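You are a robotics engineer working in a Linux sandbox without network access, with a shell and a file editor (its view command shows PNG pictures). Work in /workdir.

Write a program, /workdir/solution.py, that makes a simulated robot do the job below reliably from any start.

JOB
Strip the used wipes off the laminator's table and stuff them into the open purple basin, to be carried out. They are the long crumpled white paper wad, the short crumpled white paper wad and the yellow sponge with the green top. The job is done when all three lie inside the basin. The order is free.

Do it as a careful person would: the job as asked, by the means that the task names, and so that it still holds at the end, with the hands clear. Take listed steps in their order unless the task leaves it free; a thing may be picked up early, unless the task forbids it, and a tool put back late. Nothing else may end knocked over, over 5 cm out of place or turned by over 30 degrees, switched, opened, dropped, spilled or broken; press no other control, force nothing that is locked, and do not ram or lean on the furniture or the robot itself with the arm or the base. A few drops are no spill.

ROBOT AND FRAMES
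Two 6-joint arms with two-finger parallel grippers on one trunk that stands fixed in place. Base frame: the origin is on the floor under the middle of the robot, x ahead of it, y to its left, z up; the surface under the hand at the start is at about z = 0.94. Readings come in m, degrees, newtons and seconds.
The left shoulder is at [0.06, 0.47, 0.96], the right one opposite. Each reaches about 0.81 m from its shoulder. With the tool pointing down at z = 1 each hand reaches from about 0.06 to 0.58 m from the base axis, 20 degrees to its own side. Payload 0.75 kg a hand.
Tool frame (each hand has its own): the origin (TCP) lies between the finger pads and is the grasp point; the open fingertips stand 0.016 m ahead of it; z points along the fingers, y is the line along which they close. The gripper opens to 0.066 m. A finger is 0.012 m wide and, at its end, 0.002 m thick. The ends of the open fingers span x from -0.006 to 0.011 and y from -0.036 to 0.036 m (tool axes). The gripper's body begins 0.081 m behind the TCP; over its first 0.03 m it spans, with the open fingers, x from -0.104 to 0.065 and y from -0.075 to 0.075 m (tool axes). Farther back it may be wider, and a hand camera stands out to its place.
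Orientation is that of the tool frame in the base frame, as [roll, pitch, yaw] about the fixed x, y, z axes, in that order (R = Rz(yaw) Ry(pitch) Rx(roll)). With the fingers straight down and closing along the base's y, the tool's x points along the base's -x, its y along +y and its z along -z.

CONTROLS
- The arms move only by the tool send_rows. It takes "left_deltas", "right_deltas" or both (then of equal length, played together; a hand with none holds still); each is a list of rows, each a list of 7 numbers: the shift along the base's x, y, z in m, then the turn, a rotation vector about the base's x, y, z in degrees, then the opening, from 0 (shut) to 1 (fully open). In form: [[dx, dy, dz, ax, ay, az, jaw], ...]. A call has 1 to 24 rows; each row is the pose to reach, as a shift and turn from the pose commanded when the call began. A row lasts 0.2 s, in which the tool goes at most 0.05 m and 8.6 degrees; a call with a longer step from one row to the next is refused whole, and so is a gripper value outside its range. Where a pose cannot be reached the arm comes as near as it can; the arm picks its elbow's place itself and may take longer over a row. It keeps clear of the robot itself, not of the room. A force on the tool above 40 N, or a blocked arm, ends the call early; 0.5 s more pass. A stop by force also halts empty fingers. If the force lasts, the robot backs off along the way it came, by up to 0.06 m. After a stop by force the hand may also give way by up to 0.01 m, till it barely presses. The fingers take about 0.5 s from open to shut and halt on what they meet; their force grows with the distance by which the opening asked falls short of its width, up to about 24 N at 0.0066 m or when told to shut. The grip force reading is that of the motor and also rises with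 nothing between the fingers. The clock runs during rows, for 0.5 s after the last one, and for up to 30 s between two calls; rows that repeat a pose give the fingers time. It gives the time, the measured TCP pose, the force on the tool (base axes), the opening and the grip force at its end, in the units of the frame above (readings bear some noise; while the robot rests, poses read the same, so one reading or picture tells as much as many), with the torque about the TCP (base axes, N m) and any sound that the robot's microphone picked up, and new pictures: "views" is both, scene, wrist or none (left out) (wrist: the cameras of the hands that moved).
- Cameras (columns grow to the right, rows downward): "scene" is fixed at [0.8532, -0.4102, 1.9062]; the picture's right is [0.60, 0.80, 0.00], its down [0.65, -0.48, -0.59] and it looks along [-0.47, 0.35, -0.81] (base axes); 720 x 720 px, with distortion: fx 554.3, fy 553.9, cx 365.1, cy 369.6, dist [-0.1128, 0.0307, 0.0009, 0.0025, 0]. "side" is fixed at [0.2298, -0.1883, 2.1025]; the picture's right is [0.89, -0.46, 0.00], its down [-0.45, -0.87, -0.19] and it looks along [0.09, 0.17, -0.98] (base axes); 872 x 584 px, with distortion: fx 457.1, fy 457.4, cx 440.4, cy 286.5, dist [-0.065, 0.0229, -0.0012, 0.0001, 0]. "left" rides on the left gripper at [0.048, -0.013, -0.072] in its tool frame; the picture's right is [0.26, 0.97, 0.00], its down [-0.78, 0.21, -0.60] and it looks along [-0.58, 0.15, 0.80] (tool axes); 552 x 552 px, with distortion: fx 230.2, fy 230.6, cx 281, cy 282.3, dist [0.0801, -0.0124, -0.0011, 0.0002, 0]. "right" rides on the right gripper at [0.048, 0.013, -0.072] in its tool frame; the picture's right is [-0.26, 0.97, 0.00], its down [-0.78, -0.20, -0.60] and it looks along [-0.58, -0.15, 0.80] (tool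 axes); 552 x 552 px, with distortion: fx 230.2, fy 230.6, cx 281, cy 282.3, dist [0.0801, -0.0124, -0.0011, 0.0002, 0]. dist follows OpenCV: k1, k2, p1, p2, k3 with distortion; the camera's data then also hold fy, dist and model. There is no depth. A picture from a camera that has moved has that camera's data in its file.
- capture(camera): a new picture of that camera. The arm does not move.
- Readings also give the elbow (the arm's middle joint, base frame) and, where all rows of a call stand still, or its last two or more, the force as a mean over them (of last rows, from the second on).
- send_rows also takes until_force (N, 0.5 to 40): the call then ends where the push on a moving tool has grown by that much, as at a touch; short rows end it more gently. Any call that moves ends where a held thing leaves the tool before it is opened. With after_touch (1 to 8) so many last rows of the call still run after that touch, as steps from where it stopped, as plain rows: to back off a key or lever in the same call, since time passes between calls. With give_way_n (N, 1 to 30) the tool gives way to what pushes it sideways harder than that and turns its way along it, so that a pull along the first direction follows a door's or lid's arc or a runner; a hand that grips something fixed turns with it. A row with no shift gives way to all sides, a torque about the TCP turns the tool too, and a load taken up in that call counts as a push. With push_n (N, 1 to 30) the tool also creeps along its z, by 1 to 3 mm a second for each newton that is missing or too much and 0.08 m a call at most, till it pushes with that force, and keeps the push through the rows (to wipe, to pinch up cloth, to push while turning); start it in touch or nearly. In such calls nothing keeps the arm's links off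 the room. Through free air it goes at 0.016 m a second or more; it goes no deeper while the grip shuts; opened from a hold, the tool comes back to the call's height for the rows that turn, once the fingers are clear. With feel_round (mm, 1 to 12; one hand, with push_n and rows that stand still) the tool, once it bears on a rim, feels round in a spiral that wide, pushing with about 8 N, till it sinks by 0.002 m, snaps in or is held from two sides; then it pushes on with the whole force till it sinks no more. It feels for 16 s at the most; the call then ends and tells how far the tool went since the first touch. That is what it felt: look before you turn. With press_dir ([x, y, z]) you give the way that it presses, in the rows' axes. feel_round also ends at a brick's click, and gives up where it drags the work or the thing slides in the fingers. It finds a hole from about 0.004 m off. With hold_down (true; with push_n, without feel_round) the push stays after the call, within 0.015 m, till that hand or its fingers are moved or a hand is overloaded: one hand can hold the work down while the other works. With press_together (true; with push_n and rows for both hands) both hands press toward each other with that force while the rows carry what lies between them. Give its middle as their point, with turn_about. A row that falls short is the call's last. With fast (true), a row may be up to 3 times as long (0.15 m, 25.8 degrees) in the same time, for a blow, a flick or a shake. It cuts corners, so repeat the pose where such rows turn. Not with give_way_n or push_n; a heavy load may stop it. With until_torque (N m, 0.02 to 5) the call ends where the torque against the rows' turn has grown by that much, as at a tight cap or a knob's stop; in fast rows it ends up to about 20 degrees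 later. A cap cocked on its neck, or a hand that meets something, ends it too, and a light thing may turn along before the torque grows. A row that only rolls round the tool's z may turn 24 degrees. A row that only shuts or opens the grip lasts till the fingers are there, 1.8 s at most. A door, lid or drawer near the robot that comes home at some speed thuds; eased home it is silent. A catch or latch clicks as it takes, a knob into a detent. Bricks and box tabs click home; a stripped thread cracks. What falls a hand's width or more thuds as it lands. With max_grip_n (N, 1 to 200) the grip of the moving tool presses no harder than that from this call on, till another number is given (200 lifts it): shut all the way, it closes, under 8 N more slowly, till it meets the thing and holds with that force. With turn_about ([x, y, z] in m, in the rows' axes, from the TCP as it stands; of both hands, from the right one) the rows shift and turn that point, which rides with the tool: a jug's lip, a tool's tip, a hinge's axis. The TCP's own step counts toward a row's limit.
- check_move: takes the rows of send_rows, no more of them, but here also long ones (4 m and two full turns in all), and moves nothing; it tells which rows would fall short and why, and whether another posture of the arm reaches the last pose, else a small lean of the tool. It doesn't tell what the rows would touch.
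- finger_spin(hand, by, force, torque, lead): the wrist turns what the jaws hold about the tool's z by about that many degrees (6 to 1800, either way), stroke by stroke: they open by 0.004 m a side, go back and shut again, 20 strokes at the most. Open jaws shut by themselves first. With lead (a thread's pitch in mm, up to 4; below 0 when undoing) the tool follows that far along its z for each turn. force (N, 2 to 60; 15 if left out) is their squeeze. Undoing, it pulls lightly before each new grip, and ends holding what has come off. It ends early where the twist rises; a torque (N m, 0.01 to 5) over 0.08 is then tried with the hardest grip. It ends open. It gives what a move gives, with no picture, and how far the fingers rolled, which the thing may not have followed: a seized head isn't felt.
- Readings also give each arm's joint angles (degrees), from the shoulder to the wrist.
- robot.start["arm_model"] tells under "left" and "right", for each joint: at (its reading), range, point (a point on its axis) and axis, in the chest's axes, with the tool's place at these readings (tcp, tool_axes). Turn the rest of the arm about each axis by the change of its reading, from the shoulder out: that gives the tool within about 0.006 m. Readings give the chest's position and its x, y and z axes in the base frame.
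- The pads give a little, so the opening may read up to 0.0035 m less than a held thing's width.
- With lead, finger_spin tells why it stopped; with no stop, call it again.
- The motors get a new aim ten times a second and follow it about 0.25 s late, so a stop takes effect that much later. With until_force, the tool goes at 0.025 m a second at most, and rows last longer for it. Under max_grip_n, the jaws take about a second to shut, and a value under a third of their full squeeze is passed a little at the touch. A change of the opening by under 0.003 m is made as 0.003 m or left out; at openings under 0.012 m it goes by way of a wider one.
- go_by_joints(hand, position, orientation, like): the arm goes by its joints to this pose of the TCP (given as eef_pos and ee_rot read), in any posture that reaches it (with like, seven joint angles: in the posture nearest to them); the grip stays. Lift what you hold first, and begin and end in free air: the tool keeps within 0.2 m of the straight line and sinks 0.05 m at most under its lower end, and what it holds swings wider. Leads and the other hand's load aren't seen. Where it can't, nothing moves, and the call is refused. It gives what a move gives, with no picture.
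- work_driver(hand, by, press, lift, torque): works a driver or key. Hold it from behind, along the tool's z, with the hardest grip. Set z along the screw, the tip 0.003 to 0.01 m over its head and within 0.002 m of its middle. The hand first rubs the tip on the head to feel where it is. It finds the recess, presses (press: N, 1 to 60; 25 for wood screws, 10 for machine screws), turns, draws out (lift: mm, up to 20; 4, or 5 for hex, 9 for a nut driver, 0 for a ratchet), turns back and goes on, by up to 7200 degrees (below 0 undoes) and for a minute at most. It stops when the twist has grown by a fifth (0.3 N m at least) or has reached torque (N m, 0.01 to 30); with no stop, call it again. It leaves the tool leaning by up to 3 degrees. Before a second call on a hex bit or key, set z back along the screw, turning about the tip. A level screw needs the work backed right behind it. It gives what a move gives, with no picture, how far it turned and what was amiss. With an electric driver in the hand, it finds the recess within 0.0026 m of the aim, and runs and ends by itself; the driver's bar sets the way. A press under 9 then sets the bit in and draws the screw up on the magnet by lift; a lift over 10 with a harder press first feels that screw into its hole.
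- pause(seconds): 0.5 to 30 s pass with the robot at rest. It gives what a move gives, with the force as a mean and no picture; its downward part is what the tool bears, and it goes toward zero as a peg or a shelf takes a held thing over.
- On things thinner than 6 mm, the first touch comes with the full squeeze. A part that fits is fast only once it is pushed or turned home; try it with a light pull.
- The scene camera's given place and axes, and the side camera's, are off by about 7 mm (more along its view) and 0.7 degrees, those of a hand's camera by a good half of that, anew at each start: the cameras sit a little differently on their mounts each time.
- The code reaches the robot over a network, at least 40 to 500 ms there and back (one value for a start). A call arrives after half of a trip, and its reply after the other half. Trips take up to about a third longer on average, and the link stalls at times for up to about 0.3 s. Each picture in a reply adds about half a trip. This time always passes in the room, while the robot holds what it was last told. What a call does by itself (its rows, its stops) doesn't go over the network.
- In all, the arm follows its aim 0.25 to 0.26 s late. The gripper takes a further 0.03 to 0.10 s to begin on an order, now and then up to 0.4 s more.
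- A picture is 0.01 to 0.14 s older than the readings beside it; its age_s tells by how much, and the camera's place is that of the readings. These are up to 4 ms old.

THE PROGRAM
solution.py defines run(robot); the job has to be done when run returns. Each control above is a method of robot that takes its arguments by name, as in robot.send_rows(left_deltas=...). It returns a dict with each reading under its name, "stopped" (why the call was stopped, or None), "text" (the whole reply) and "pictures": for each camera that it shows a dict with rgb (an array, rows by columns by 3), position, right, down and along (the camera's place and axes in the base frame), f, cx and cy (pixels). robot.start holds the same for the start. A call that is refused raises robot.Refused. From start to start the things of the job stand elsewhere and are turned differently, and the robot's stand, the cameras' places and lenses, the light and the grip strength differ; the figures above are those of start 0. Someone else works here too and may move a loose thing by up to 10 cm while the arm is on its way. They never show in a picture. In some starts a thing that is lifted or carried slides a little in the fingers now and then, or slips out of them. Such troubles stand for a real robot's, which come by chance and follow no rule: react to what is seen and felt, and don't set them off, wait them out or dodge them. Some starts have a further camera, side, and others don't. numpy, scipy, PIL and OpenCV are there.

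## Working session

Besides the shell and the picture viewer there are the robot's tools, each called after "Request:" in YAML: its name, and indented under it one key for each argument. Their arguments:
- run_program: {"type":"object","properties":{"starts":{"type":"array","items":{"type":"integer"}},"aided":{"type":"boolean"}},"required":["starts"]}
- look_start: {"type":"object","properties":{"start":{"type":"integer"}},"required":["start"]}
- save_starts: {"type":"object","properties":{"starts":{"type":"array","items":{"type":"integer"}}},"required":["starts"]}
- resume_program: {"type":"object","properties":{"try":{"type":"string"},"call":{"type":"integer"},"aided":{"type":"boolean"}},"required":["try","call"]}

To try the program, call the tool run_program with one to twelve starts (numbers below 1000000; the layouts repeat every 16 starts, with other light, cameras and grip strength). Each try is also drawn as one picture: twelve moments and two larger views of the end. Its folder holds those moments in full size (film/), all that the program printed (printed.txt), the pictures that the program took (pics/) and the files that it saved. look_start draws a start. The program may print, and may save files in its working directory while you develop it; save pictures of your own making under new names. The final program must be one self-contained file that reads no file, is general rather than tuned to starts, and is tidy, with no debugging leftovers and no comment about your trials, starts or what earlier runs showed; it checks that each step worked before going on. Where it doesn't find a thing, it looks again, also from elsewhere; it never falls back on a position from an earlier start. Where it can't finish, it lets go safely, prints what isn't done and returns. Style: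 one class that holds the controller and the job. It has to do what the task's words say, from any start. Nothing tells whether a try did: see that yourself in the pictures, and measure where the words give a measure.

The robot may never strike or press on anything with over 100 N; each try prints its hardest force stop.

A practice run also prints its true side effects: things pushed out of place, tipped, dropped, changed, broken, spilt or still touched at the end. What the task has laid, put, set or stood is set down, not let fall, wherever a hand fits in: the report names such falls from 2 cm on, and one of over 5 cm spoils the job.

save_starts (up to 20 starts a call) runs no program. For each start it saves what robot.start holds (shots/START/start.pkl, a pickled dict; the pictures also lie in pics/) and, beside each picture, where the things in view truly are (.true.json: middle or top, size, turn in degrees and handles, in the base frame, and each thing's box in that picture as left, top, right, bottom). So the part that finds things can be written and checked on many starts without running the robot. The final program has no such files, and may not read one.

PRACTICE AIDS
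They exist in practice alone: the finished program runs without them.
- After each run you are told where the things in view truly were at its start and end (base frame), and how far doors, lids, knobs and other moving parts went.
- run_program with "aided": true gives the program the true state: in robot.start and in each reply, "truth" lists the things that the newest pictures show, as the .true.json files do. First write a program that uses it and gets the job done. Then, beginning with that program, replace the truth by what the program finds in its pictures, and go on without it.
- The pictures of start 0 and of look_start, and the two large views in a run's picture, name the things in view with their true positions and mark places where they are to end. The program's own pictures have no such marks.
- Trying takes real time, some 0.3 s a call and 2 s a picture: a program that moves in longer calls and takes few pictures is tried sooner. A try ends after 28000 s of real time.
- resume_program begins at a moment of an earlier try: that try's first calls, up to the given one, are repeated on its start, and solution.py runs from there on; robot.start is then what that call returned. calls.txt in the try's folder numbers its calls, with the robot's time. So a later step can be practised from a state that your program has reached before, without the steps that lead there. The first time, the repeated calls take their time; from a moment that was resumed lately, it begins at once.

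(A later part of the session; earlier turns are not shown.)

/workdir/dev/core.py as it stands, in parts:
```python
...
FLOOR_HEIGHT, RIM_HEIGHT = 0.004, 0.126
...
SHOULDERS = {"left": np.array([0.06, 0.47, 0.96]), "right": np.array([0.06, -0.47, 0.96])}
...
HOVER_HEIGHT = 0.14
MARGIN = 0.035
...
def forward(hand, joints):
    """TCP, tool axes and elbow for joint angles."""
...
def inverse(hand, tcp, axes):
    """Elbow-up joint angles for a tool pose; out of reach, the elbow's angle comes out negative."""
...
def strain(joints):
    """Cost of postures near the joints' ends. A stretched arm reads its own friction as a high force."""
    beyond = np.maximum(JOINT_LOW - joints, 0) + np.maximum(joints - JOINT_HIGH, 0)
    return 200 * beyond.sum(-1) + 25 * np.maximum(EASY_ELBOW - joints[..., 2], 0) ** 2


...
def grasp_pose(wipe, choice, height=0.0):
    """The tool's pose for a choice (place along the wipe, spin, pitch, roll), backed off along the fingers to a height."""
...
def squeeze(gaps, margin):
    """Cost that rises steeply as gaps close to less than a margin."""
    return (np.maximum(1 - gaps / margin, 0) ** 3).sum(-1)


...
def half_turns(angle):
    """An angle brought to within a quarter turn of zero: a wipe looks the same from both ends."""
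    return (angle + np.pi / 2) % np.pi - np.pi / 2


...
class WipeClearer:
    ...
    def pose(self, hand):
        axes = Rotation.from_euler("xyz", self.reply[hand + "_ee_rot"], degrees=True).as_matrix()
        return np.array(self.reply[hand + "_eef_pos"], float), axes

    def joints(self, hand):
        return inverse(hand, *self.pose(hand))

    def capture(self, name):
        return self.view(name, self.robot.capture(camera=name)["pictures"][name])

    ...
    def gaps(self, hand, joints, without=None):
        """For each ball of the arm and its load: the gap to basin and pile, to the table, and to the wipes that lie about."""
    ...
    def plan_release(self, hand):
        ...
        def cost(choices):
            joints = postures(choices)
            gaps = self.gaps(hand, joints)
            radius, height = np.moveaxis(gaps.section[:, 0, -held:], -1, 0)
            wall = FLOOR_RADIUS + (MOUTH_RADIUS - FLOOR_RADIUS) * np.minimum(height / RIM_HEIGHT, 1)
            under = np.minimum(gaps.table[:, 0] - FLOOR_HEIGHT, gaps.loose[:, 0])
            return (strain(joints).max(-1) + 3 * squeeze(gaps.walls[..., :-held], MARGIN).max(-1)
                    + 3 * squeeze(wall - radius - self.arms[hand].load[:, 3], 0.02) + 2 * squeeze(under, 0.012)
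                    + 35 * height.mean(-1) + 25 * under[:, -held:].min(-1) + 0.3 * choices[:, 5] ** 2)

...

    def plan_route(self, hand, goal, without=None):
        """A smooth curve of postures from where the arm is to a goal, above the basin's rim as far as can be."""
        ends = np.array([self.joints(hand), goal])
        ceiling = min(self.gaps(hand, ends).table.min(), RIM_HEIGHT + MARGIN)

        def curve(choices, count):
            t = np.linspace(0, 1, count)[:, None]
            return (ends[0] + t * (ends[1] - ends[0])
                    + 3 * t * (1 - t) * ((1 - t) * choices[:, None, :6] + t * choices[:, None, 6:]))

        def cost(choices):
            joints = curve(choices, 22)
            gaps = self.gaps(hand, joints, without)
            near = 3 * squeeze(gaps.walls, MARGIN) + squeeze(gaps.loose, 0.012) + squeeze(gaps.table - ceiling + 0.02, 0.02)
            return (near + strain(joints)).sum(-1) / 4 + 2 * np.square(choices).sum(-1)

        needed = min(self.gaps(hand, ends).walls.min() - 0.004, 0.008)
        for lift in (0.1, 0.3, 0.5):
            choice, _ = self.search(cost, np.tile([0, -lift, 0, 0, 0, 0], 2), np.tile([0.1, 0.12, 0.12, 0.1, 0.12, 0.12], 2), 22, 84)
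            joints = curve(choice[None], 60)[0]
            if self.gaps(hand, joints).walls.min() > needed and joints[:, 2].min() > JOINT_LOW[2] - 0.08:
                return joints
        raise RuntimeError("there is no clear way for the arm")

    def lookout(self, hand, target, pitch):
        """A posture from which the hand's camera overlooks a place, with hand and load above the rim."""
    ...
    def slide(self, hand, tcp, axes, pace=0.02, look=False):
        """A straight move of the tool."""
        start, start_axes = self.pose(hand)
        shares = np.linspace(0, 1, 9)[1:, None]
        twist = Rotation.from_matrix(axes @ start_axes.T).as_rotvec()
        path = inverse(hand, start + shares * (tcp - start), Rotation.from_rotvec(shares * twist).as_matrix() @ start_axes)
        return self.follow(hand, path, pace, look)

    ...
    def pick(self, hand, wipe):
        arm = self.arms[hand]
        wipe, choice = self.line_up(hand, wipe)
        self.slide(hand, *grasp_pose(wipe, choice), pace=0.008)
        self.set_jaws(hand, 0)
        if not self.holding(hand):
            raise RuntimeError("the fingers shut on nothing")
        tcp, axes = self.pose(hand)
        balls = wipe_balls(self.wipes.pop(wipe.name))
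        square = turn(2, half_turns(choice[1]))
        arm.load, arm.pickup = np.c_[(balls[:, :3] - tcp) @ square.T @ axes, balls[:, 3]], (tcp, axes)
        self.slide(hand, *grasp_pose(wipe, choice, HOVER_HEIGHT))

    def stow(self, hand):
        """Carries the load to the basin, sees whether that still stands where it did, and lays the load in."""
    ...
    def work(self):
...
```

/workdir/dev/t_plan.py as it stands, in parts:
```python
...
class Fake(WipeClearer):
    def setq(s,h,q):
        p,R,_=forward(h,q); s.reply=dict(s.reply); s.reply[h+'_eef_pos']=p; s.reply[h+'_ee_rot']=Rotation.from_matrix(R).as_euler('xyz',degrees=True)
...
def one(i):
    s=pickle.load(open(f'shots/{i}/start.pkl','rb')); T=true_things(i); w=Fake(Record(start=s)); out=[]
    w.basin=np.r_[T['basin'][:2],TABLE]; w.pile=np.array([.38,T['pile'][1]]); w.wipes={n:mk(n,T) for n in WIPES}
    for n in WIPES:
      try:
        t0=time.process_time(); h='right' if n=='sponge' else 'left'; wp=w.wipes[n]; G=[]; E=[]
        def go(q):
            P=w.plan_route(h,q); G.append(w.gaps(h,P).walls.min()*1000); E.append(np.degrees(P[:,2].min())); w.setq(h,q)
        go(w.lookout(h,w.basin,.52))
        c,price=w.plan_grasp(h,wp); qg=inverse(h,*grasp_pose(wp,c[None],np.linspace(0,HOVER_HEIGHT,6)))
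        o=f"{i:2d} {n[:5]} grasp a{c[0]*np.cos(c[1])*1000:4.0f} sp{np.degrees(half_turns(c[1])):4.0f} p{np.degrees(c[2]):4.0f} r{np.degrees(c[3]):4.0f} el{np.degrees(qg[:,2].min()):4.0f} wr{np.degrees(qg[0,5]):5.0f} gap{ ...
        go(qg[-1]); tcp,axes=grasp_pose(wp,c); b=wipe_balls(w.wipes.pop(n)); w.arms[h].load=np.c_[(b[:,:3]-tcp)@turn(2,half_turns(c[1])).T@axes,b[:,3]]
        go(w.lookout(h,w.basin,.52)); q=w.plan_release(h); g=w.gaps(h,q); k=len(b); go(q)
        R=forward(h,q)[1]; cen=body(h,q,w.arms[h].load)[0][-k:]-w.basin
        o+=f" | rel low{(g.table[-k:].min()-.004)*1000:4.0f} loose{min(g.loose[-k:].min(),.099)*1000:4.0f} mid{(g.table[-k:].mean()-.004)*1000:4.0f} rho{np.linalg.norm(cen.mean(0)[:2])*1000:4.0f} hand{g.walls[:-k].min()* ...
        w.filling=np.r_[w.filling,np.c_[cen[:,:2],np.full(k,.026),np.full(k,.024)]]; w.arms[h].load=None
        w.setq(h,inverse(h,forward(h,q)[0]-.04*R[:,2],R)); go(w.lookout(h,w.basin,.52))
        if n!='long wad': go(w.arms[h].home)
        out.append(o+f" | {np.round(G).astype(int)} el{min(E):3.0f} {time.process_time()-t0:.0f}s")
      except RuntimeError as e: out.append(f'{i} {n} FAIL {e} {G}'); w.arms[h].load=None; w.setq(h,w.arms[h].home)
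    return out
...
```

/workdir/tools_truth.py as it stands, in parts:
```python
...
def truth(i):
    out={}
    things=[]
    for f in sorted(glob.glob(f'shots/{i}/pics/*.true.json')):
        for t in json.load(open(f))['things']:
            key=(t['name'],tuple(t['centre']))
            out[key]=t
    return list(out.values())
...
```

```bash
cd /workdir && python3 - <<'EOF'
s=open('dev/core.py').read()
s=s.replace('''        ceiling = min(self.gaps(hand, ends).table.min(), RIM_HEIGHT + MARGIN)

''','''
''')
s=s.replace('''            near = 3 * squeeze(gaps.walls, MARGIN) + squeeze(gaps.loose, 0.012) + squeeze(gaps.table - ceiling + 0.02, 0.02)
            return (near + strain(joints)).sum(-1) / 4 + 2 * np.square(choices).sum(-1)
''','''            near = 3 * squeeze(gaps.walls, MARGIN) + squeeze(gaps.loose, 0.012) + squeeze(gaps.table, 0.02)
            low = 6 * np.maximum(RIM_HEIGHT + 0.02 - gaps.table.min(-1), 0)
            return (near + low + strain(joints)).sum(-1) / 4 + 2 * np.square(choices).sum(-1)
''')
s=s.replace('''        self.slide(hand, *grasp_pose(wipe, choice, HOVER_HEIGHT))

    def stow''','''        self.slide(hand, *grasp_pose(wipe, choice, 0.035), pace=0.012)

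    def stow''')
s=s.replace('def plan_route(self, hand, goal, without=None):','def plan_route(self, hand, goal):').replace('gaps = self.gaps(hand, joints, without)','gaps = self.gaps(hand, joints)')
open('dev/core.py','w').write(s)
t=open('dev/t_plan.py').read()
t=t.replace("        go(w.lookout(h,w.basin,.52)); q=","        w.setq(h,inverse(h,*grasp_pose(wp,c,.035))); go(w.lookout(h,w.basin,.52)); q=")
open('dev/t_plan.py','w').write(t)
EOF
cat > dev/tail.py <<'EOF'


# ---- development logging (not part of the final program)
import pickle, time, traceback, sys
np.set_printoptions(precision=3, suppress=True, linewidth=220)
class Spy:
    def __init__(s, robot):
        s.r = robot; s.start = robot.start; s.Refused = robot.Refused; s.log = []; s.n = 0; s.truth = {}; s.clock = 0
        s.f = open('dbg.txt', 'w'); s.keep('start', {}, robot.start)
    def say(s, *a):
        print(f'[{s.n:3d} {s.clock:5.1f}]', *a, file=s.f, flush=True)
    def keep(s, name, k, r):
        s.clock = r.get('clock', s.clock)
        s.log.append((s.n, name, k, {a: b for a, b in r.items() if a != 'pictures'}))
        for t in r.get('truth') or []:
            n = {'sponge': 'sponge', 'purple plastic basin': 'basin'}.get(t['name'])
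            if t['name'] == 'crumpled paper wad': n = 'long wad' if max(t['size']) > .18 else 'short wad'
            if n:
                t = dict(t); t['n'] = s.n
                if n == 'sponge' and 'corners' in t:
                    c = np.array(t['corners']); a = c[1] - c[0]; b = c[2] - c[1]
                    if np.linalg.norm(a) < np.linalg.norm(b): a = b
                    t['yaw'] = np.degrees(np.arctan2(a[1], a[0]))
                s.truth[n] = t
        if r.get('stopped'): s.say('STOP', r['stopped'], r.get('left_wrist_force'), r.get('right_wrist_force'))
        for line in r.get('text', '').split('\n'):
            if any(w in line.lower() for w in ('sound', 'thud', 'heard', 'reach')): s.say('TEXT', line[:200])
    def __getattr__(s, name):
        def call(**k):
            try: r = getattr(s.r, name)(**k)
            except s.Refused as e: s.say('REFUSED', name, e); raise
            s.n += 1; s.keep(name, k, r); return r
        return call
def mm(v): return np.round(np.array(v) * 1000).astype(int)
class Dev(WipeClearer):
    def say(s, *a): s.robot.say(*a)
    def err(s, w):
        t = s.robot.truth.get(w.name)
        return '' if t is None else f"err {mm(w.centre - t['centre'])} {np.degrees(half_turns(w.yaw - np.radians(t.get('yaw') or 0))):.0f}"
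    def see_basin(s, v):
        b = super().see_basin(v); t = s.robot.truth.get('basin')
        if b is None: s.say('basin', v.name, None)
        elif v.name in SHOULDERS or s.basin is None: s.say('basin', v.name, b.foot, 'lean', np.degrees(b.lean).round(1), f'w {b.weight:.2f}', '' if t is None else f"err {mm(b.foot - [*t['centre'][:2], .94])}")
        return b
    def measure_lens(s, v):
        r = super().measure_lens(v); s.say('lens', v.name, None if r is None else (r * 1000).round(1)); return r
    def note_wipes(s, v):
        super().note_wipes(v); s.say('wipes', *[f"{n} {w.centre[:2]} {np.degrees(w.yaw):.0f} t{w.trust:.2f} {s.err(w)};" for n, w in s.wipes.items()], 'pile', s.pile)
    def sight(s, v, w):
        r = super().sight(v, w)
        s.say('sight', r.name, r.centre, f'{np.degrees(r.yaw):.0f} c{r.contrast:.2f} sh{r.share:.2f} w{r.size[1]} lean', np.degrees(r.lean).round(1), s.err(r), 'in tool', mm((r.centre - v.tcp) @ v.tool)); return r
    def see_filling(s, v):
        r = super().see_filling(v); s.say('filled', {k: round(x * 1e4) for k, x in s.filled.items()}, len(s.filling)); return r
    def line_up(s, h, w):
        w, c = super().line_up(h, w); s.say('grasp', h, mm(c[0]), np.degrees(c[1:]).round()); return w, c
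    def follow(s, h, path, pace=0.028, look=False):
        n = s.robot.n; r = super().follow(h, path, pace, look)
        if VERBOSE: s.say('  move', h, s.pose(h)[0], 'off', mm(s.pose(h)[0] - forward(h, path[-1])[0]), np.degrees(s.joints(h) - path[-1]).round(1), 'el', int(np.degrees(path[:, 2].min())), 'F', int(np.linalg.norm(s.reply[h + '_wrist_force'])))
        return r
    def held(s, h, tag):
        if 'truth' not in s.robot.start: return
        s.robot.capture(camera=h); tcp, axes = s.pose(h); t = s.robot.truth.get(s.name); b = s.robot.truth['basin']
        s.say(tag, s.name, 'true', t['centre'], 'yaw', t.get('yaw'), 'tilt', t.get('tilt'), t.get('foot_top_z'), 'in tool', mm((t['centre'] - tcp) @ axes), 'model', '' if s.arms[h].load is None else mm(s.arms[h].load[:, :3].mean(0)), 'basin', b['centre'][:2], b.get('yaw'))
    def set_jaws(s, h, o):
        s.held(h, 'before jaws'); super().set_jaws(h, o); s.say('jaws', o, s.reply[h + '_opening'], s.reply[h + '_grip_force']); s.held(h, 'after jaws')
    def plan_release(s, h):
        s.held(h, 'gate'); q = super().plan_release(h); g = s.gaps(h, q); k = len(s.arms[h].load)
        s.say('release', 'o', s.reply[h + '_opening'], 'low', mm(g.table[-k:].min()), 'mid', mm(g.table[-k:].mean()), 'hand', mm(g.walls[:-k].min()), 'load', mm(g.walls[-k:].min())); return q
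    def clear(s, name):
        s.name = name; s.say('=====', name)
        try: return super().clear(name)
        finally: s.say('stowed', s.stowed)
VERBOSE = True
def run(robot):
    spy = Spy(robot); t0 = time.process_time()
    import builtins
    globals()['print'] = lambda *a, **k: (builtins.print(*a, **k), None if 'file' in k else spy.say('PRINT', *a))[0]
    try: Dev(spy).work()
    except Exception: spy.say(traceback.format_exc()); raise
    finally:
        spy.say('cpu', round(time.process_time() - t0)); pickle.dump(spy.log, open('log.pkl', 'wb'))
EOF
cat > mk.sh <<'EOF'
#!/bin/sh
cd /workdir && cat dev/core.py dev/tail.py > solution.py && python3 -c "import solution" && rm -rf __pycache__
EOF
chmod +x mk.sh && ./mk.sh && OMP_NUM_THREADS=1 python3 dev/t_plan.py | grep -E "long|FAIL" | cut -d'|' -f3 | tr '\n' ' '
```

```text
 [28 45 57 13 22] el 39 3s  [28 31 38 13 23] el 38 3s  [34 44 52 12 35] el 42 3s  [28 31 27 13 22] el 38 3s  [31 23 21 15 26] el 39 3s  [27 46 63 16 17] el 33 3s  [28 30 29 12 21] el 38 3s  [32 35 26 11 33] el 40 3s  [58 41 54 12 22] el 39 3s  [28 30 27 14 24] el 39 3s  [31 46 55 11 22] el 35 3s  [61 42 33 12 39] el 40 3s  [28 36 28 12 21] el 39 3s  [31 38 38 12 20] el 38 3s  [32 29 47 13 28] el 44 3s  [27 41 42 12 28] el 40 3s 
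```

Request:
run_program:
  starts: [0]
  aided: true

```text
start 0: the program ran to its end; ended at 344 s after 240 calls; force stops 0; side effects: none; picture: runs/006_start0/film.png
truly, at the start (base frame, m): crumpled paper wad middle [0.311, 0.269, 0.961], turned -84.0 degrees; purple plastic basin middle [0.485, -0.053, 1.003], turned -90.0 degrees; crumpled paper wad middle [0.598, 0.314, 0.962], turned -157.0 degrees; sponge middle [0.436, -0.417, 0.956]; paper slip middle [0.359, 0.588, 0.94], its own corners [[0.354, 0.608, 0.94], [0.354, 0.568, 0.94], [0.365, 0.568, 0.94], [0.365, 0.608, 0.94]], 100% lying open; emergency stop middle [0.382, 0.749, 0.969], slid to 0.0 (shut 0.0, open 0.007); red stop button middle [0.443, 0.759, 0.955], slid to -0.0 (shut 0.0, open 0.005); black foam pad middle [0.625, -0.54, 0.951]; flattened black plastic bag middle [0.622, -0.35, 0.943], its own corners [[0.507, -0.267, 0.94], [0.537, -0.46, 0.948], [0.738, -0.433, 0.94], [0.708, -0.24, 0.948]], 97% lying open; speed knob middle [0.386, 0.816, 0.95], turned to 0.0 degrees (shut -135.0, open 135.0); printed sheet middle [0.678, 0.637, 1.161], its own corners [[0.425, 0.83, 1.162], [0.412, 0.461, 1.161], [0.931, 0.443, 1.161], [0.944, 0.812, 1.162]], 100% lying open; printed sheet middle [0.676, 0.648, 1.162], its own corners [[0.421, 0.84, 1.163], [0.411, 0.47, 1.162], [0.931, 0.456, 1.162], [0.941, 0.826, 1.163]], 100% lying open; printed sheet middle [0.68, 0.64, 1.161], its own corners [[0.429, 0.837, 1.161], [0.412, 0.467, 1.16], [0.931, 0.444, 1.16], [0.948, 0.814, 1.161]], 100% lying open; printed sheet middle [0.677, 0.648, 1.161], its own corners [[0.421, 0.839, 1.161], [0.413, 0.469, 1.16], [0.933, 0.458, 1.16], [0.941, 0.828, 1.161]], 100%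 lying open; printed sheet middle [0.68, 0.642, 1.162], its own corners [[0.421, 0.829, 1.163], [0.419, 0.459, 1.162], [0.939, 0.456, 1.162], [0.941, 0.826, 1.163]], 100% lying open; stack of printed sheets middle [0.678, 0.648, 1.144], turned -91.0 degrees
truly, at the end (base frame, m): crumpled paper wad middle [0.479, -0.115, 0.965], turned -64.0 degrees; purple plastic basin middle [0.485, -0.053, 1.003], turned -90.0 degrees; crumpled paper wad middle [0.524, -0.045, 0.966], turned 101.0 degrees; sponge middle [0.415, -0.033, 0.96]; paper slip middle [0.359, 0.588, 0.94], its own corners [[0.354, 0.608, 0.94], [0.354, 0.568, 0.94], [0.365, 0.568, 0.94], [0.365, 0.608, 0.94]], 100% lying open; emergency stop middle [0.382, 0.749, 0.969], slid to 0.0 (shut 0.0, open 0.007); black foam pad middle [0.625, -0.54, 0.951]; printed sheet middle [0.678, 0.637, 1.161], its own corners [[0.425, 0.83, 1.162], [0.412, 0.461, 1.161], [0.931, 0.443, 1.161], [0.944, 0.812, 1.162]], 100% lying open; speed knob middle [0.386, 0.816, 0.95], turned to 0.0 degrees (shut -135.0, open 135.0); flattened black plastic bag middle [0.622, -0.35, 0.943], its own corners [[0.507, -0.267, 0.94], [0.537, -0.46, 0.948], [0.738, -0.433, 0.94], [0.708, -0.24, 0.948]], 97% lying open; printed sheet middle [0.676, 0.648, 1.162], its own corners [[0.421, 0.84, 1.163], [0.411, 0.47, 1.162], [0.931, 0.456, 1.162], [0.941, 0.826, 1.163]], 100% lying open; printed sheet middle [0.68, 0.642, 1.162], its own corners [[0.421, 0.829, 1.163], [0.419, 0.459, 1.162], [0.939, 0.456, 1.162], [0.941, 0.826, 1.163]], 100% lying open; stack of printed sheets middle [0.678, 0.648, 1.144], turned -91.0 degrees; printed sheet middle [0.686, 0.645, 1.162], its own corners [[0.436, 0.844, 1.162], [0.417, 0.474, 1.161],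 [0.936, 0.447, 1.161], [0.955, 0.817, 1.162]], 100% lying open; printed sheet middle [0.684, 0.651, 1.161], its own corners [[0.425, 0.836, 1.162], [0.423, 0.466, 1.161], [0.943, 0.465, 1.161], [0.945, 0.835, 1.162]], 100% lying open; green start button middle [0.443, 0.816, 0.955], slid to -0.0 (shut 0.0, open 0.005)
truly, parts that move: emergency stop slides from 0 (shut) to 7 (open) mm: 0 at the start, 0 to 0 on the way, 0 at the end; red stop button slides from 0 (shut) to 5 (open) mm: -0 at the start, -0 to -0 on the way, -0 at the end; speed knob turns from -135 (shut) to 135 (open) degrees: 0 at the start, 0 to 0 on the way, 0 at the end; green start button slides from 0 (shut) to 5 (open) mm: -0 at the start, -0 to -0 on the way, -0 at the end
The long wad isn't in yet: it isn't under the hand
The sponge isn't in yet: the hand's camera doesn't show the basin
The sponge isn't in yet: the hand's camera doesn't show the basin
The sponge isn't in yet: the hand's camera doesn't show the basin
The sponge isn't in yet: the hand's camera doesn't show the basin
The sponge isn't in yet: the hand's camera doesn't show the basin
The sponge isn't in yet: it doesn't stay in place
The sponge isn't in yet: the hand's camera doesn't show the basin
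All three wipes lie in the basin.
```

```bash
cd /workdir && head -n 110 runs/006_start0/dbg.txt | cut -c1-230
```

```text
[  0   0.0] ===== long wad
[  2   0.0] basin scene [ 0.498 -0.051  0.949] lean [-0. -0.] w 1.50 err [13  2  9]
[  2   0.0] basin side [ 0.481 -0.063  0.947] lean [-0.  0.] w 1.50 err [ -4 -10   7]
[  2   0.0] wipes long wad [0.61  0.306] 23 t1.67 err [12 -8  8] -0; short wad [0.321 0.264] 99 t1.61 err [10 -5  8] 3; sponge [ 0.437 -0.418] 85 t1.17 err [ 1 -1  8] 0; pile [0.38 0.47]
[  4   8.5]   move left [0.389 0.066 1.158] off [ 0 -1 -1] [-0.3 -0.2  0.8  0.5 -0.9  0.1] el 43 F 24
[  4   8.5] lens left [4.4 5.6 3.5]
[  5   8.5] basin left [ 0.489 -0.044  0.934] lean [ 0.4 -1.2] w 1.50 err [ 4  9 -6]
[  5   8.5] filled {'white': 0, 'green': 0} 0
[  7  13.8]   move left [0.535 0.283 1.114] off [0 4 0] [ 0.4 -0.2  0.2  0.   0.1 -0.2] el 41 F 26
[  7  13.8] sight long wad [0.601 0.318 0.956] 26 c1.22 sh0.97 w0.054 lean [ 0. -0.] err [ 3  4 -6] 3 in tool [ -5  11 174]
[  9  16.1]   move left [0.552 0.295 1.044] off [ 2 -1 -1] [ 0.1  0.3 -0.3 -0.1 -0.2  0.4] el 44 F 9
[  9  16.1] sight long wad [0.604 0.319 0.956] 25 c1.18 sh0.97 w0.054 lean [ 0. -0.] err [ 6  5 -6] 2 in tool [-17   2 103]
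[ 11  18.0]   move left [0.567 0.303 1.008] off [ 0  0 -1] [-0.   0.2 -0.2  0.   0.4  0. ] el 56 F 8
[ 11  18.0] PRINT The long wad isn't in yet: it isn't under the hand
[ 12  18.0] before jaws long wad true [0.598, 0.314, 0.962] yaw -157.0 tilt 0 [0.94, 0.985] in tool [-12  -3  56] model  basin [0.485, -0.053] -90.0
[ 13  20.1] jaws 1 0.0659 0.0
[ 14  20.1] after jaws long wad true [0.598, 0.314, 0.962] yaw -157.0 tilt 0 [0.94, 0.985] in tool [-12  -3  55] model  basin [0.485, -0.053] -90.0
[ 15  22.1]   move left [0.551 0.292 1.039] off [-1 -5 -5] [-0.3  0.7 -0.3 -0.8  0.3  0.2] el 54 F 9
[ 17  26.7]   move left [0.396 0.063 1.154] off [-3  0  9] [ 0.1 -0.6 -0.5 -0.9  0.3 -0.4] el 44 F 18
[ 17  26.7] basin left [ 0.489 -0.045  0.934] lean [ 0.4 -1.2] w 1.50 err [ 4  8 -6]
[ 17  26.7] filled {'white': 0, 'green': 0} 0
[ 17  26.7] stowed set()
[ 17  26.7] ===== long wad
[ 19  26.7] wipes short wad [0.321 0.264] 99 t1.29 err [10 -5  8] 3; sponge [ 0.434 -0.419] 85 t1.17 err [-2 -2 -6] 0; long wad [0.608 0.314] 23 t0.85 err [10  0 -6] 0; pile [0.38 0.47]
[ 21  35.2]   move left [0.543 0.291 1.098] off [ 2  4 -1] [ 0.3  0.   0.2  0.5 -0.4  0. ] el 41 F 5
[ 21  35.2] sight long wad [0.602 0.319 0.956] 26 c1.22 sh0.96 w0.054 lean [ 0. -0.] err [ 4  5 -6] 3 in tool [ -8   3 156]
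[ 23  37.3]   move left [0.553 0.299 1.04 ] off [-3  1 -4] [ 0.  -0.5  1.4 -0.1 -0.6 -0.1] el 43 F 9
[ 23  37.3] sight long wad [0.604 0.32  0.956] 26 c1.16 sh0.97 w0.054 lean [ 0. -0.] err [ 6  6 -6] 3 in tool [-21  -2  98]
[ 25  39.2]   move left [0.569 0.303 1.009] off [-1 -1  0] [-0.1  0.  -0.1 -0.1  0.2  0.1] el 53 F 8
[ 25  39.2] sight long wad [0.608 0.321 0.956] 27 c0.67 sh0.93 w0.054 lean [ 0. -0.] err [10  7 -6] 4 in tool [-21   0  65]
[ 25  39.2] grasp left -17 [-0. 21. -1.]
[ 26  42.3]   move left [0.594 0.315 0.959] off [2 2 0] [ 0.1  0.1 -0.1  0.5 -0.1 -0.1] el 54 F 8
[ 27  42.3] before jaws long wad true [0.598, 0.314, 0.962] yaw -157.0 tilt 0 [0.94, 0.985] in tool [-4 -3 -2] model  basin [0.485, -0.053] -90.0
[ 28  44.9] jaws 0 0.0402 11.3
[ 29  44.9] after jaws long wad true [0.597, 0.316, 0.962] yaw -157.0 tilt 1 [0.939, 0.985] in tool [-4 -1 -3] model  basin [0.485, -0.053] -90.0
[ 30  46.9]   move left [0.581 0.304 0.988] off [ 1 -4 -6] [-0.2  1.3 -1.3 -0.4  0.9  0.3] el 53 F 9
[ 32  51.8]   move left [0.398 0.063 1.149] off [-1  0  4] [ 0.5  0.5 -1.7 -1.6  1.7  0.4] el 44 F 18
[ 32  51.8] basin left [ 0.489 -0.045  0.934] lean [ 0.2 -1.3] w 1.05 err [ 4  8 -6]
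[ 33  51.8] gate long wad true [0.399, 0.058, 1.156] yaw 126.0 tilt 9 [1.116, 1.195] in tool [-7 -2 -4] model [-14  -1   8] basin [0.485, -0.053] -90.0
[ 33  51.8] release o 0.0379 low 13 mid 33 hand 34 load 12
[ 34  57.8]   move left [ 0.509 -0.033  0.991] off [3 1 3] [ 0.4 -0.5  0.7 -0.5 -1.3  1. ] el 38 F 26
[ 35  57.8] before jaws long wad true [0.507, -0.038, 0.998] yaw 102.0 tilt 28 [0.943, 1.052] in tool [-8  0 -4] model  basin [0.485, -0.053] -90.0
[ 36  59.6] jaws 1 0.0659 0.2
[ 37  59.6] after jaws long wad true [0.522, -0.046, 0.966] yaw 97.0 tilt 0 [0.944, 0.989] in tool [ 2 -3 31] model  basin [0.485, -0.053] -90.0
[ 38  61.5]   move left [ 0.488 -0.016  1.005] off [ -1   0 -16] [-0.   1.   0.7 -0.2 -0.3 -0.2] el 39 F 28
[ 40  65.1]   move left [0.399 0.061 1.154] off [ 0 -1  9] [-0.5  1.1 -3.5  1.   2.6 -1. ] el 41 F 23
[ 40  65.1] basin left [ 0.489 -0.045  0.934] lean [ 0.4 -1.2] w 1.46 err [ 4  8 -6]
[ 40  65.1] filled {'white': 105, 'green': 0} 34
[ 40  65.1] stowed {'long wad'}
[ 40  65.1] ===== short wad
[ 42  65.1] wipes short wad [0.321 0.264] 99 t1.03 err [10 -5  8] 3; sponge [ 0.434 -0.419] 85 t1.17 err [-2 -2 -6] 0; pile [0.38 0.47]
[ 44  72.3]   move left [0.311 0.319 1.125] off [-1  1 12] [ 1.3 -0.4 -1.6 -1.7  1.7  0.5] el 40 F 15
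[ 44  72.3] sight short wad [0.311 0.272 0.955] 104 c1.23 sh0.90 w0.06 lean [0. 0.] err [ 0  3 -6] 8 in tool [ 14  -7 175]
[ 46  74.7]   move left [0.304 0.309 1.044] off [2 3 0] [ 0.6 -0.3  0.2  0.1 -0.3  0.9] el 90 F 11
[ 46  74.7] sight short wad [0.312 0.273 0.955] 101 c1.33 sh0.98 w0.06 lean [-0. -0.] err [ 1  4 -6] 5 in tool [-7 -3 96]
[ 48  76.5]   move left [0.306 0.293 1.005] off [-1 -2 -2] [-0.2  0.4 -0.  -0.4  0.1 -0.2] el 105 F 8
[ 48  76.5] sight short wad [0.313 0.273 0.955] 102 c1.37 sh0.97 w0.06 lean [-0. -0.] err [ 2  4 -6] 6 in tool [-4  3 54]
[ 48  76.5] grasp left 6 [180.  18.   0.]
[ 49  79.2]   move left [0.31 0.28 0.96] off [-1  0  2] [-0.1 -0.3 -0.1 -0.   0.4  0. ] el 109 F 9
[ 50  79.2] before jaws short wad true [0.312, 0.269, 0.961] yaw -84.0 tilt 0 [0.94, 0.982] in tool [-11   0   3] model  basin [0.485, -0.053] -90.0
[ 51  82.1] jaws 0 0.0461 13.1
[ 52  82.1] after jaws short wad true [0.311, 0.269, 0.962] yaw -84.0 tilt 2 [0.94, 0.984] in tool [-11  -1   0] model  basin [0.485, -0.053] -90.0
[ 53  84.2]   move left [0.311 0.293 0.995] off [2 2 1] [ 0.2  0.  -0.4  0.7  0.3 -0.7] el 110 F 11
[ 55  88.0]   move left [0.399 0.06  1.141] off [ 0 -2 -4] [-0.5  0.2  0.5  0.8 -0.6 -0.1] el 44 F 27
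[ 55  88.0] basin left [ 0.489 -0.045  0.934] lean [ 0.4 -1.2] w 1.45 err [ 4  8 -6]
[ 56  88.0] gate short wad true [0.403, 0.051, 1.147] yaw -57.0 tilt 12 [1.112, 1.181] in tool [-11  -3  -1] model [-5  1  6] basin [0.485, -0.053] -90.0
[ 56  88.0] release o 0.0449 low 25 mid 48 hand 33 load 41
[ 57  93.8]   move left [ 0.464 -0.085  1.001] off [ 4  0 -3] [ 0.4  0.7 -0.4 -1.1 -0.4  0.7] el 40 F 22
[ 58  93.8] before jaws short wad true [0.467, -0.092, 1.01] yaw -71.0 tilt 31 [0.96, 1.06] in tool [-12  -1   0] model  basin [0.485, -0.053] -90.0
[ 59  96.4] jaws 1 0.0659 0.1
[ 60  96.4] after jaws short wad true [0.477, -0.114, 0.965] yaw -64.0 tilt 0 [0.944, 0.986] in tool [ 4  3 47] model  basin [0.485, -0.053] -90.0
[ 61  98.3]   move left [ 0.451 -0.057  1.014] off [ -2  -1 -12] [-0.3  0.7  0.6  0.1 -0.3 -0.3] el 41 F 28
[ 63 101.7]   move left [0.399 0.061 1.152] off [ 0 -2  7] [-0.3  1.3 -3.4  0.5  2.5  0.2] el 43 F 11
[ 63 101.7] basin left [ 0.489 -0.045  0.934] lean [ 0.4 -1.2] w 1.50 err [ 4  8 -6]
[ 63 101.7] filled {'white': 163, 'green': 0} 53
[ 63 101.7] stowed {'short wad', 'long wad'}
[ 63 101.7] ===== sponge
[ 65 101.7] wipes sponge [ 0.434 -0.419] 85 t1.17 err [-2 -2 -6] 1; pile [0.38 0.47]
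[ 66 109.2]   move left [0.3   0.475 1.169] off [ 0  5 11] [ 1.1 -0.2 -2.1  0.3  0.8  1.2] el 41 F 17
[ 68 113.4]   move right [ 0.405 -0.127  1.143] off [ 1  2 -2] [ 0.4  0.1  0.5 -0.7 -1.   0.2] el 59 F 10
[ 68 113.4] lens right [ 1.6 -1.9  6.3]
[ 69 113.4] basin right None
[ 71 113.4] wipes sponge [ 0.434 -0.419] 85 t1.17 err [-2 -2 -6] 0; pile [0.38 0.47]
[ 73 117.0]   move right [ 0.402 -0.13   1.144] off [-1 -1 -1] [-0.2  0.2 -0.3  0.7  0.9 -0.2] el 59 F 11
[ 73 117.0] basin right None
[ 75 117.0] wipes sponge [ 0.434 -0.419] 85 t1.17 err [-2 -2 -6] 0; pile [0.38 0.47]
[ 77 120.5]   move right [ 0.405 -0.129  1.144] off [ 1  0 -1] [ 0.2  0.1  0.  -0.8 -0.2  0.5] el 59 F 21
[ 77 120.5] basin right None
[ 79 120.5] wipes sponge [ 0.434 -0.419] 85 t1.16 err [-2 -2 -6] 0; pile [0.38 0.47]
[ 79 120.5] stowed {'short wad', 'long wad'}
[ 79 120.5] PRINT The sponge isn't in yet: the hand's camera doesn't show the basin
[ 79 120.5] ===== sponge
[ 81 120.5] wipes sponge [ 0.434 -0.419] 85 t1.16 err [-2 -2 -6] 0; pile [0.38 0.47]
[ 83 129.2]   move right [ 0.427 -0.472  1.1  ] off [-4 -3  1] [-1.   0.3 -0.4  0.9  1.7 -0.3] el 59 F 10
[ 83 129.2] sight sponge [ 0.434 -0.409  0.965] 86 c0.68 sh1.00 w0.06 lean [ 2.  -0.7] err [-2  8  9] 1 in tool [-18  -6 148]
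[ 85 131.4]   move right [ 0.433 -0.442  1.058] off [1 0 0] [ 0.3 -0.1  0.  -0.5 -0.4  0.1] el 71 F 16
[ 85 131.4] sight sponge [ 0.436 -0.413  0.961] 86 c0.66 sh1.00 w0.06 lean [ 1.6 -1.1] err [0 4 5] 1 in tool [  1   0 102]
[ 87 133.4]   move right [ 0.433 -0.431  1.007] off [-1  0 -1] [-0.2 -0.2  0.4  0.4 -0.2 -0.4] el 79 F 6
[ 87 133.4] sight sponge [ 0.438 -0.417  0.958] 85 c0.52 sh1.00 w0.06 lean [ 0.3 -1.9] err [2 0 2] 0 in tool [ 2 -3 51]
[ 89 135.2]   move right [ 0.439 -0.437  1.005] off [ 3 -2  1] [-0.1  0.4 -0.8 -0.4  0.1  0.1] el 86 F 13
[ 89 135.2] sight sponge [ 0.438 -0.417  0.958] 85 c0.52 sh1.00 w0.06 lean [ 0.3 -1.8] err [2 0 2] 0 in tool [-4  4 51]
[ 91 137.0]   move right [ 0.435 -0.434  1.003] off [-1  1 -2] [-0.   0.1  0.3  0.5  0.1 -0.2] el 86 F 13
[ 91 137.0] sight sponge [ 0.438 -0.417  0.958] 85 c0.52 sh1.00 w0.06 lean [ 0.3 -2. ] err [2 0 2] 0 in tool [-2 -2 48]
[ 91 137.0] grasp right -3 [-0. 18.  0.]
[ 92 139.5]   move right [ 0.436 -0.42   0.968] off [-1  2  2] [ 0.3 -0.3  0.1  0.2  0.2  0. ] el 87 F 6
[ 93 139.5] before jaws sponge true [0.436, -0.417, 0.956] yaw -95.1363784924277 tilt None None in tool [ 0  1 12] model  basin [0.485, -0.053] -90.0
[ 94 142.8] jaws 0 0.0309 11.9
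[ 95 142.8] after jaws sponge true [0.436, -0.416, 0.956] yaw -94.82076607809262 tilt None None in tool [ 1  1 10] model  basin [0.485, -0.053] -90.0
[ 96 144.8]   move right [ 0.438 -0.438  1.004] off [ 1 -4  3] [-0.4  0.1 -0.7 -0.5  0.6 -0.3] el 87 F 7
[ 98 149.1]   move right [ 0.405 -0.125  1.14 ] off [ 1  4 -5] [ 0.6  0.6  0.1 -0.7 -0.6  0.4] el 59 F 16
```

```bash
cd /workdir && cat > dev/lead.py <<'EOF'
import pickle,sys; sys.path.insert(0,'dev')
from core import *
np.set_printoptions(precision=2,suppress=True,linewidth=200)
def data(run):
    L=pickle.load(open(run+'/log.pkl','rb')); out=[]
    pose=lambda r,h:(np.array(r[h+'_eef_pos']),Rotation.from_euler('xyz',r[h+'_ee_rot'],degrees=True).as_matrix())
    c={h:pose(L[0][3],h) for h in SHOULDERS}; m={h:inverse(h,*c[h]) for h in c}
    for n,name,k,r in L[1:]:
        if name!='send_rows': continue
        h='left' if 'left_deltas' in k else 'right'; rows=np.array(k[h+'_deltas'])
        if r['stopped']: break
        Q=inverse(h,c[h][0]+rows[:,:3],Rotation.from_rotvec(rows[:,3:6],degrees=True).as_matrix()@c[h][1]); q0=inverse(h,*c[h])
        c[h]=(c[h][0]+rows[-1,:3],Rotation.from_rotvec(rows[-1,3:6],degrees=True).as_matrix()@c[h][1])
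        q=inverse(h,*pose(r,h)); 
        out.append(Record(n=n,h=h,q=q,cmd=Q[-1],path=np.r_[[q0],Q],prev=m[h],r=r,jaw=rows[-1,6])); m[h]=q
    return out
if __name__=='__main__':
    D=data(sys.argv[1])
    for d in D[:48]:
        tail=d.path[-1]-d.path[max(0,len(d.path)-6)]
        print(f'{d.n:3d}',d.h[0],len(d.path),'q',np.degrees(d.q).round().astype(int),'last',np.degrees(tail).round(1),'lead',np.degrees(d.cmd-d.q).round(1))
EOF
python3 dev/lead.py runs/006_start0; ls runs/006_start0/pics | grep -E "^0(1[0-3]|6[6-9]|7[0-2]).*png"
```

```text
  3 l 19 q [-51 -63  45   1  79   0] last [-7.8  6.5 -5.7  0.2 -5.1  0.1] lead [ 0.   0.5 -1.6 -0.2  0.5  0.2]
  6 l 18 q [-28 -57  42  17  89 -49] last [ 4.5  1.2 -0.5  3.3  1.9 -9.6] lead [ 0.2  0.4 -1.2 -0.3  0.4 -0. ]
  8 l 7 q [-26 -57  56  18  76 -53] last [ 1.5  0.8 10.5  0.6 -9.7 -3.2] lead [ 0.2 -0.   0.5 -0.3 -0.2 -0.3]
 10 l 5 q [-24 -55  58  18  71 -53] last [ 1.6  2.6  2.5  0.  -5.1 -0.2] lead [ 0.2 -0.3  0.8 -0.3 -0.6 -0.2]
 13 l 5 q [-25 -55  58  18  71 -53] last [0. 0. 0. 0. 0. 0.] lead [ 0.2 -0.3  0.7 -0.4 -0.6 -0.2]
 15 l 6 q [-26 -56  55  17  77 -52] last [-1.9 -4.1 -4.5 -0.8  6.7  0.8] lead [-0.  -2.6 -0.3 -0.3 -0.   0.1]
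 16 l 19 q [-50 -63  44  -1  78   0] last [-4.5  0.  -1.3 -3.6  0.2  9.9] lead [ 0.2  0.  -0.7 -0.5  0.3  0.7]
 20 l 18 q [-27 -56  42  16  89 -48] last [ 4.7  1.4 -0.6  3.2  2.3 -9.2] lead [ 0.4  0.6 -1.5 -0.3  0.9  0.2]
 22 l 6 q [-25 -56  53  16  79 -51] last [  1.4   0.6  10.6  -0.4 -10.1  -3.5] lead [ 0.4  1.  -1.5 -0.5  0.5  0.4]
 24 l 5 q [-24 -53  54  16  74 -51] last [ 1.3  2.5  2.   0.4 -5.  -0.1] lead [ 0.5  0.8 -1.3 -0.2  0.3  0.3]
 26 l 11 q [-22 -48  56  17  68 -52] last [ 0.7  2.   0.3  0.2 -2.3 -0.3] lead [ 0.4  0.6 -1.  -0.7  0.4  0.5]
 28 l 5 q [-22 -48  56  17  68 -52] last [0. 0. 0. 0. 0. 0.] lead [ 0.3  0.6 -1.2 -0.6  0.6  0.4]
 30 l 7 q [-23 -49  53  16  74 -52] last [-1.  -3.1 -2.3 -0.4  4.2  0.2] lead [ 0.1 -2.2 -1.4 -0.8  0.5  0.6]
 31 l 20 q [-50 -61  43  -2  79   0] last [-5.1 -0.1 -0.5 -3.1  1.1 10. ] lead [-0.1 -0.3 -0.8 -0.1  0.4  0.1]
 34 l 21 q [-50 -38  39  10  48  23] last [ 0.4  4.3 -0.3  0.5 -1.2  1.1] lead [ 0.2  0.2 -1.3  0.4  0.1 -0.4]
 36 l 5 q [-50 -38  39  10  48  23] last [0. 0. 0. 0. 0. 0.] lead [ 0.1  0.2 -1.2  0.6  0.3 -0.4]
 38 l 6 q [-51 -44  47  10  47  22] last [-1.1 -9.1  8.6  0.5  0.9 -1.2] lead [-0.4 -2.5 -0.8  0.7  1.4 -0.7]
 39 l 14 q [-51 -61  41   1  80  -1] last [ 0.7 -3.   1.1 -3.2 12.3 -7.9] lead [ 0.3 -1.8 -0.7 -0.2  0.7 -0.2]
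 43 l 14 q [-19 -98  88 -17  90  60] last [  9.  -10.5  14.1  -5.1   2.8  17.7] lead [-0.  -1.2  0.4  0.3 -0.   0.2]
 45 l 8 q [ -24 -100  105  -15   73   56] last [-3.1  0.1  9.4  1.5 -9.9 -3.5] lead [-1.1 -0.5  0.1  0.9 -0.4 -1.4]
 47 l 5 q [-26 -96 109 -16  66  58] last [-1.8  4.9  4.1 -1.7 -6.7  2.7] lead [-0.8  0.5  0.1  0.6 -0.5 -0.7]
 49 l 10 q [-29 -91 114 -17  56  58] last [-1.   2.2  2.  -0.3 -4.5  0.1] lead [-0.7  0.8  0.1  0.7 -0.8 -0.9]
 51 l 5 q [-29 -91 114 -17  56  58] last [0. 0. 0. 0. 0. 0.] lead [-0.6  0.7  0.1  0.7 -0.8 -0.7]
 53 l 7 q [-26 -95 110 -15  64  57] last [ 1.5 -3.7 -3.2  0.6  5.5 -0.1] lead [-0.3 -1.1 -0.7  0.6 -0.3 -0.3]
 54 l 15 q [-51 -62  45   1  77   0] last [ -8.   14.6 -19.    5.    5.5 -18.9] lead [ 0.   0.6 -1.6 -0.1  0.9  0. ]
 57 l 20 q [-50 -37  40 -23  43  25] last [ 0.   4.3 -0.1 -1.2 -1.7  1.5] lead [ 0.  -0.1 -1.2  0.4  0.6 -0.3]
 59 l 5 q [-50 -37  40 -23  43  25] last [0. 0. 0. 0. 0. 0.] lead [ 0.  -0.  -1.5  0.5  0.7 -0.5]
 61 l 6 q [-49 -45  50 -24  42  27] last [ 1.2 -9.6 10.  -1.5 -0.3  2.1] lead [ 0.3 -2.4 -1.   0.5  1.2 -0.4]
 62 l 13 q [-51 -61  41   1  80   0] last [-0.9 -2.9  0.2  8.7 13.8 -9.3] lead [ 0.1 -2.  -1.   0.   0.9  0.2]
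 66 l 20 q [  1 -98  77   0 110   1] last [11.4 -5.3  8.4  0.9  4.8  0.8] lead [ 0.1 -1.1  0.3 -0.1  0.7  0. ]
 67 r 17 q [ 45 -72  60  -1  72   0] last [ 8.4  4.7 -3.8 -0.1 -6.9 -0.3] lead [-0.1  0.2 -1.3  0.2  0.6 -0.3]
 72 r 4 q [ 45 -72  59   1  74   0] last [-0.9 -0.5 -0.5  1.3  1.8 -0.3] lead [-0.4 -0.4 -1.   0.2  0.5 -0.1]
 76 r 4 q [ 45 -72  60  -1  73   0] last [ 0.7 -1.4  1.5 -1.4 -1.7  0.7] lead [-0.1 -1.8  0.2  0.3 -0.1 -0.1]
 82 r 16 q [-10 -76  70  19  99 -93] last [-14.4  -0.9   2.6   4.8   6.6 -24.8] lead [ 0.3 -1.4 -0.2 -0.4 -0.1  0. ]
 84 r 6 q [ -5 -77  79  17  88 -91] last [  5.8  -0.8   8.6  -1.8 -10.9   2.1] lead [ 0.5 -1.4 -0.1 -0.7 -0.5  0.6]
 86 r 6 q [ -4 -76  87  19  79 -93] last [ 1.5  3.   8.3  1.5 -9.3 -1.5] lead [ 0.8  0.5 -0.5 -0.4 -0.3  0.5]
 88 r 4 q [ -4 -75  86  18  79 -93] last [-0.9  0.6 -1.5 -1.1 -0.3  0.6] lead [ 0.3  0.1 -0.9 -0.6 -0.4  0.9]
 90 r 4 q [ -4 -75  87  19  79 -93] last [ 0.3 -2.   1.9  1.1  0.2 -0.8] lead [ 0.7 -1.7  0.  -0.4 -0.4  0.6]
 92 r 8 q [ -2 -73  92  19  72 -93] last [ 1.2  1.5  2.8  0.1 -4.5 -0. ] lead [ 0.6  0.2  0.  -0.6 -0.7  0.7]
 94 r 5 q [ -2 -73  92  19  71 -93] last [0. 0. 0. 0. 0. 0.] lead [ 0.3  0.2 -0.2 -0.6 -0.3  0.2]
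 96 r 7 q [ -4 -75  87  18  79 -93] last [-1.8 -2.  -4.3 -0.5  5.3 -0.2] lead [ 0.2 -1.5 -0.8 -0.7 -0.2  0.3]
 97 r 17 q [ 45 -72  60  -1  73   0] last [11.3  3.3 -4.5 -4.3 -0.8 21.3] lead [-0.   0.5 -2.1 -0.2  0.9  0.3]
101 r 4 q [ 45 -72  58   0  74   0] last [-1.1 -2.2 -0.1  1.4  1.4 -0.9] lead [-0.5 -1.8 -1.   0.3  0.6 -0.4]
105 r 4 q [ 45 -73  60  -1  72   0] last [ 0.6 -0.7  2.4 -0.9 -2.  -0.2] lead [-0.  -1.6 -0.3  0.1  0.4 -0.4]
109 r 16 q [ -7 -76  76  19  92 -92] last [-10.9   3.4   6.4   3.1   3.7 -19.6] lead [ 0.3 -0.2  0.7 -0.3 -0.6  0.2]
110 r 12 q [ -1 -74  92  19  71 -92] last [ 1.9  1.5  4.3  0.6 -6.5 -0.1] lead [ 0.4  0.5  0.1 -0.1 -0.8  0.1]
112 r 5 q [ -1 -74  92  19  71 -92] last [0. 0. 0. 0. 0. 0.] lead [ 0.4  0.5 -0.2 -0.3 -0.6  0.2]
114 r 6 q [ -3 -76  87  18  79 -92] last [-2.4 -3.6 -6.3 -1.3  8.   0.9] lead [ 0.2 -1.1 -1.1 -0.5 -0.3  0.5]
011_left.png
013_left.png
067_left.png
068_left.png
071_left.png
```

```bash
cd /workdir && cat > dev/replay.py <<'EOF'
import pickle,sys,json,glob,os; sys.path.insert(0,'dev')
from core import *
np.set_printoptions(precision=3,suppress=True,linewidth=200)
def pics(run):
    """(call number, camera, png) of each picture the program took"""
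    return [(int(os.path.basename(f).split('_')[0]),os.path.basename(f)[:-4].split('_')[1],f) for f in sorted(glob.glob(run+'/pics/*.png'),key=lambda f:int(os.path.basename(f).split('_')[0]))]
def load(f):
    j=json.load(open(f[:-4]+'.json')); j['rgb']=cv2.imread(f)[...,::-1].copy(); return j
def clearer(run):
    L=pickle.load(open(run+'/log.pkl','rb')); st=dict(L[0][3]); st['pictures']={c:load(f) for n,c,f in pics(run) if n==0}
    return WipeClearer(Record(start=st)),L
def montage(files,out='/tmp/m.png',size=330,cols=5):
    ims=[]
    for f in files:
        im=cv2.imread(f) if isinstance(f,str) else f
        k=size/max(im.shape[:2]); im=cv2.resize(im,None,fx=k,fy=k,interpolation=cv2.INTER_AREA); im=np.pad(im,((0,size-im.shape[0]),(0,size-im.shape[1]),(0,0)))
        if isinstance(f,str): cv2.putText(im,'/'.join(f.split('/')[1::2])[:-4],(3,13),0,.42,(0,255,255),1)
        ims.append(im)
    cols=min(cols,len(ims))
    while len(ims)%cols: ims.append(ims[0]*0)
    cv2.imwrite(out,np.vstack([np.hstack(ims[i:i+cols]) for i in range(0,len(ims),cols)]))
EOF
python3 - <<'EOF'
import sys; sys.path.insert(0,'dev')
from replay import *
P=pics('runs/006_start0'); print([(n,c) for n,c,f in P][:50]); print(open('runs/006_start0/calls.txt').read()[:300])
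w,L=clearer('runs/006_start0'); print([(l[0],l[1]) for l in L[:14]]); print(L[4][3].keys(), L[4][3].get('text')[:600]); print(load(P[6][2]).keys())
r=[f for n,c,f in P if c=='right']; l=[f for n,c,f in P if c=='left']
montage([l[1],l[5],r[1],r[-1]],size=450)
EOF
```

```text
[(0, 'scene'), (0, 'left'), (0, 'right'), (0, 'side'), (1, 'scene'), (2, 'side'), (5, 'left'), (6, 'left'), (9, 'left'), (11, 'left'), (13, 'left'), (14, 'left'), (17, 'left'), (21, 'left'), (22, 'scene'), (23, 'side'), (26, 'left'), (28, 'left'), (30, 'left'), (33, 'left'), (35, 'left'), (39, 'left'), (40, 'left'), (43, 'left'), (45, 'left'), (49, 'left'), (50, 'scene'), (51, 'side'), (54, 'left'), (56, 'left'), (58, 'left'), (61, 'left'), (63, 'left'), (67, 'left'), (68, 'left'), (71, 'left'), (73, 'left'), (77, 'left'), (78, 'scene'), (79, 'side'), (83, 'right'), (84, 'right'), (85, 'scene'), (86, 'side'), (88, 'right'), (89, 'scene'), (90, 'side'), (92, 'right'), (93, 'scene'), (94, 'side')]
1 0.1 s capture
2 0.4 s capture
3 8.5 s send_rows
4 8.7 s capture
5 8.9 s capture
6 13.8 s send_rows
7 14.0 s capture
8 16.1 s send_rows
9 16.3 s capture
10 18.0 s send_rows
11 18.1 s capture
12 18.6 s capture
13 20.1 s send_rows
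14 20.3 s capture
15 22.1 s send_rows
16 26.7 s send_rows
17 26.8 s ca
[(0, 'start'), (1, 'capture'), (2, 'capture'), (3, 'send_rows'), (4, 'capture'), (5, 'capture'), (6, 'send_rows'), (7, 'capture'), (8, 'send_rows'), (9, 'capture'), (10, 'send_rows'), (11, 'capture'), (12, 'capture'), (13, 'send_rows')]
dict_keys(['stopped', 'text', 'taken', 'truth']) taken
dict_keys(['position', 'right', 'down', 'along', 'f', 'cx', 'cy', 'fy', 'dist', 'model', 'age_s', 'rgb'])
```

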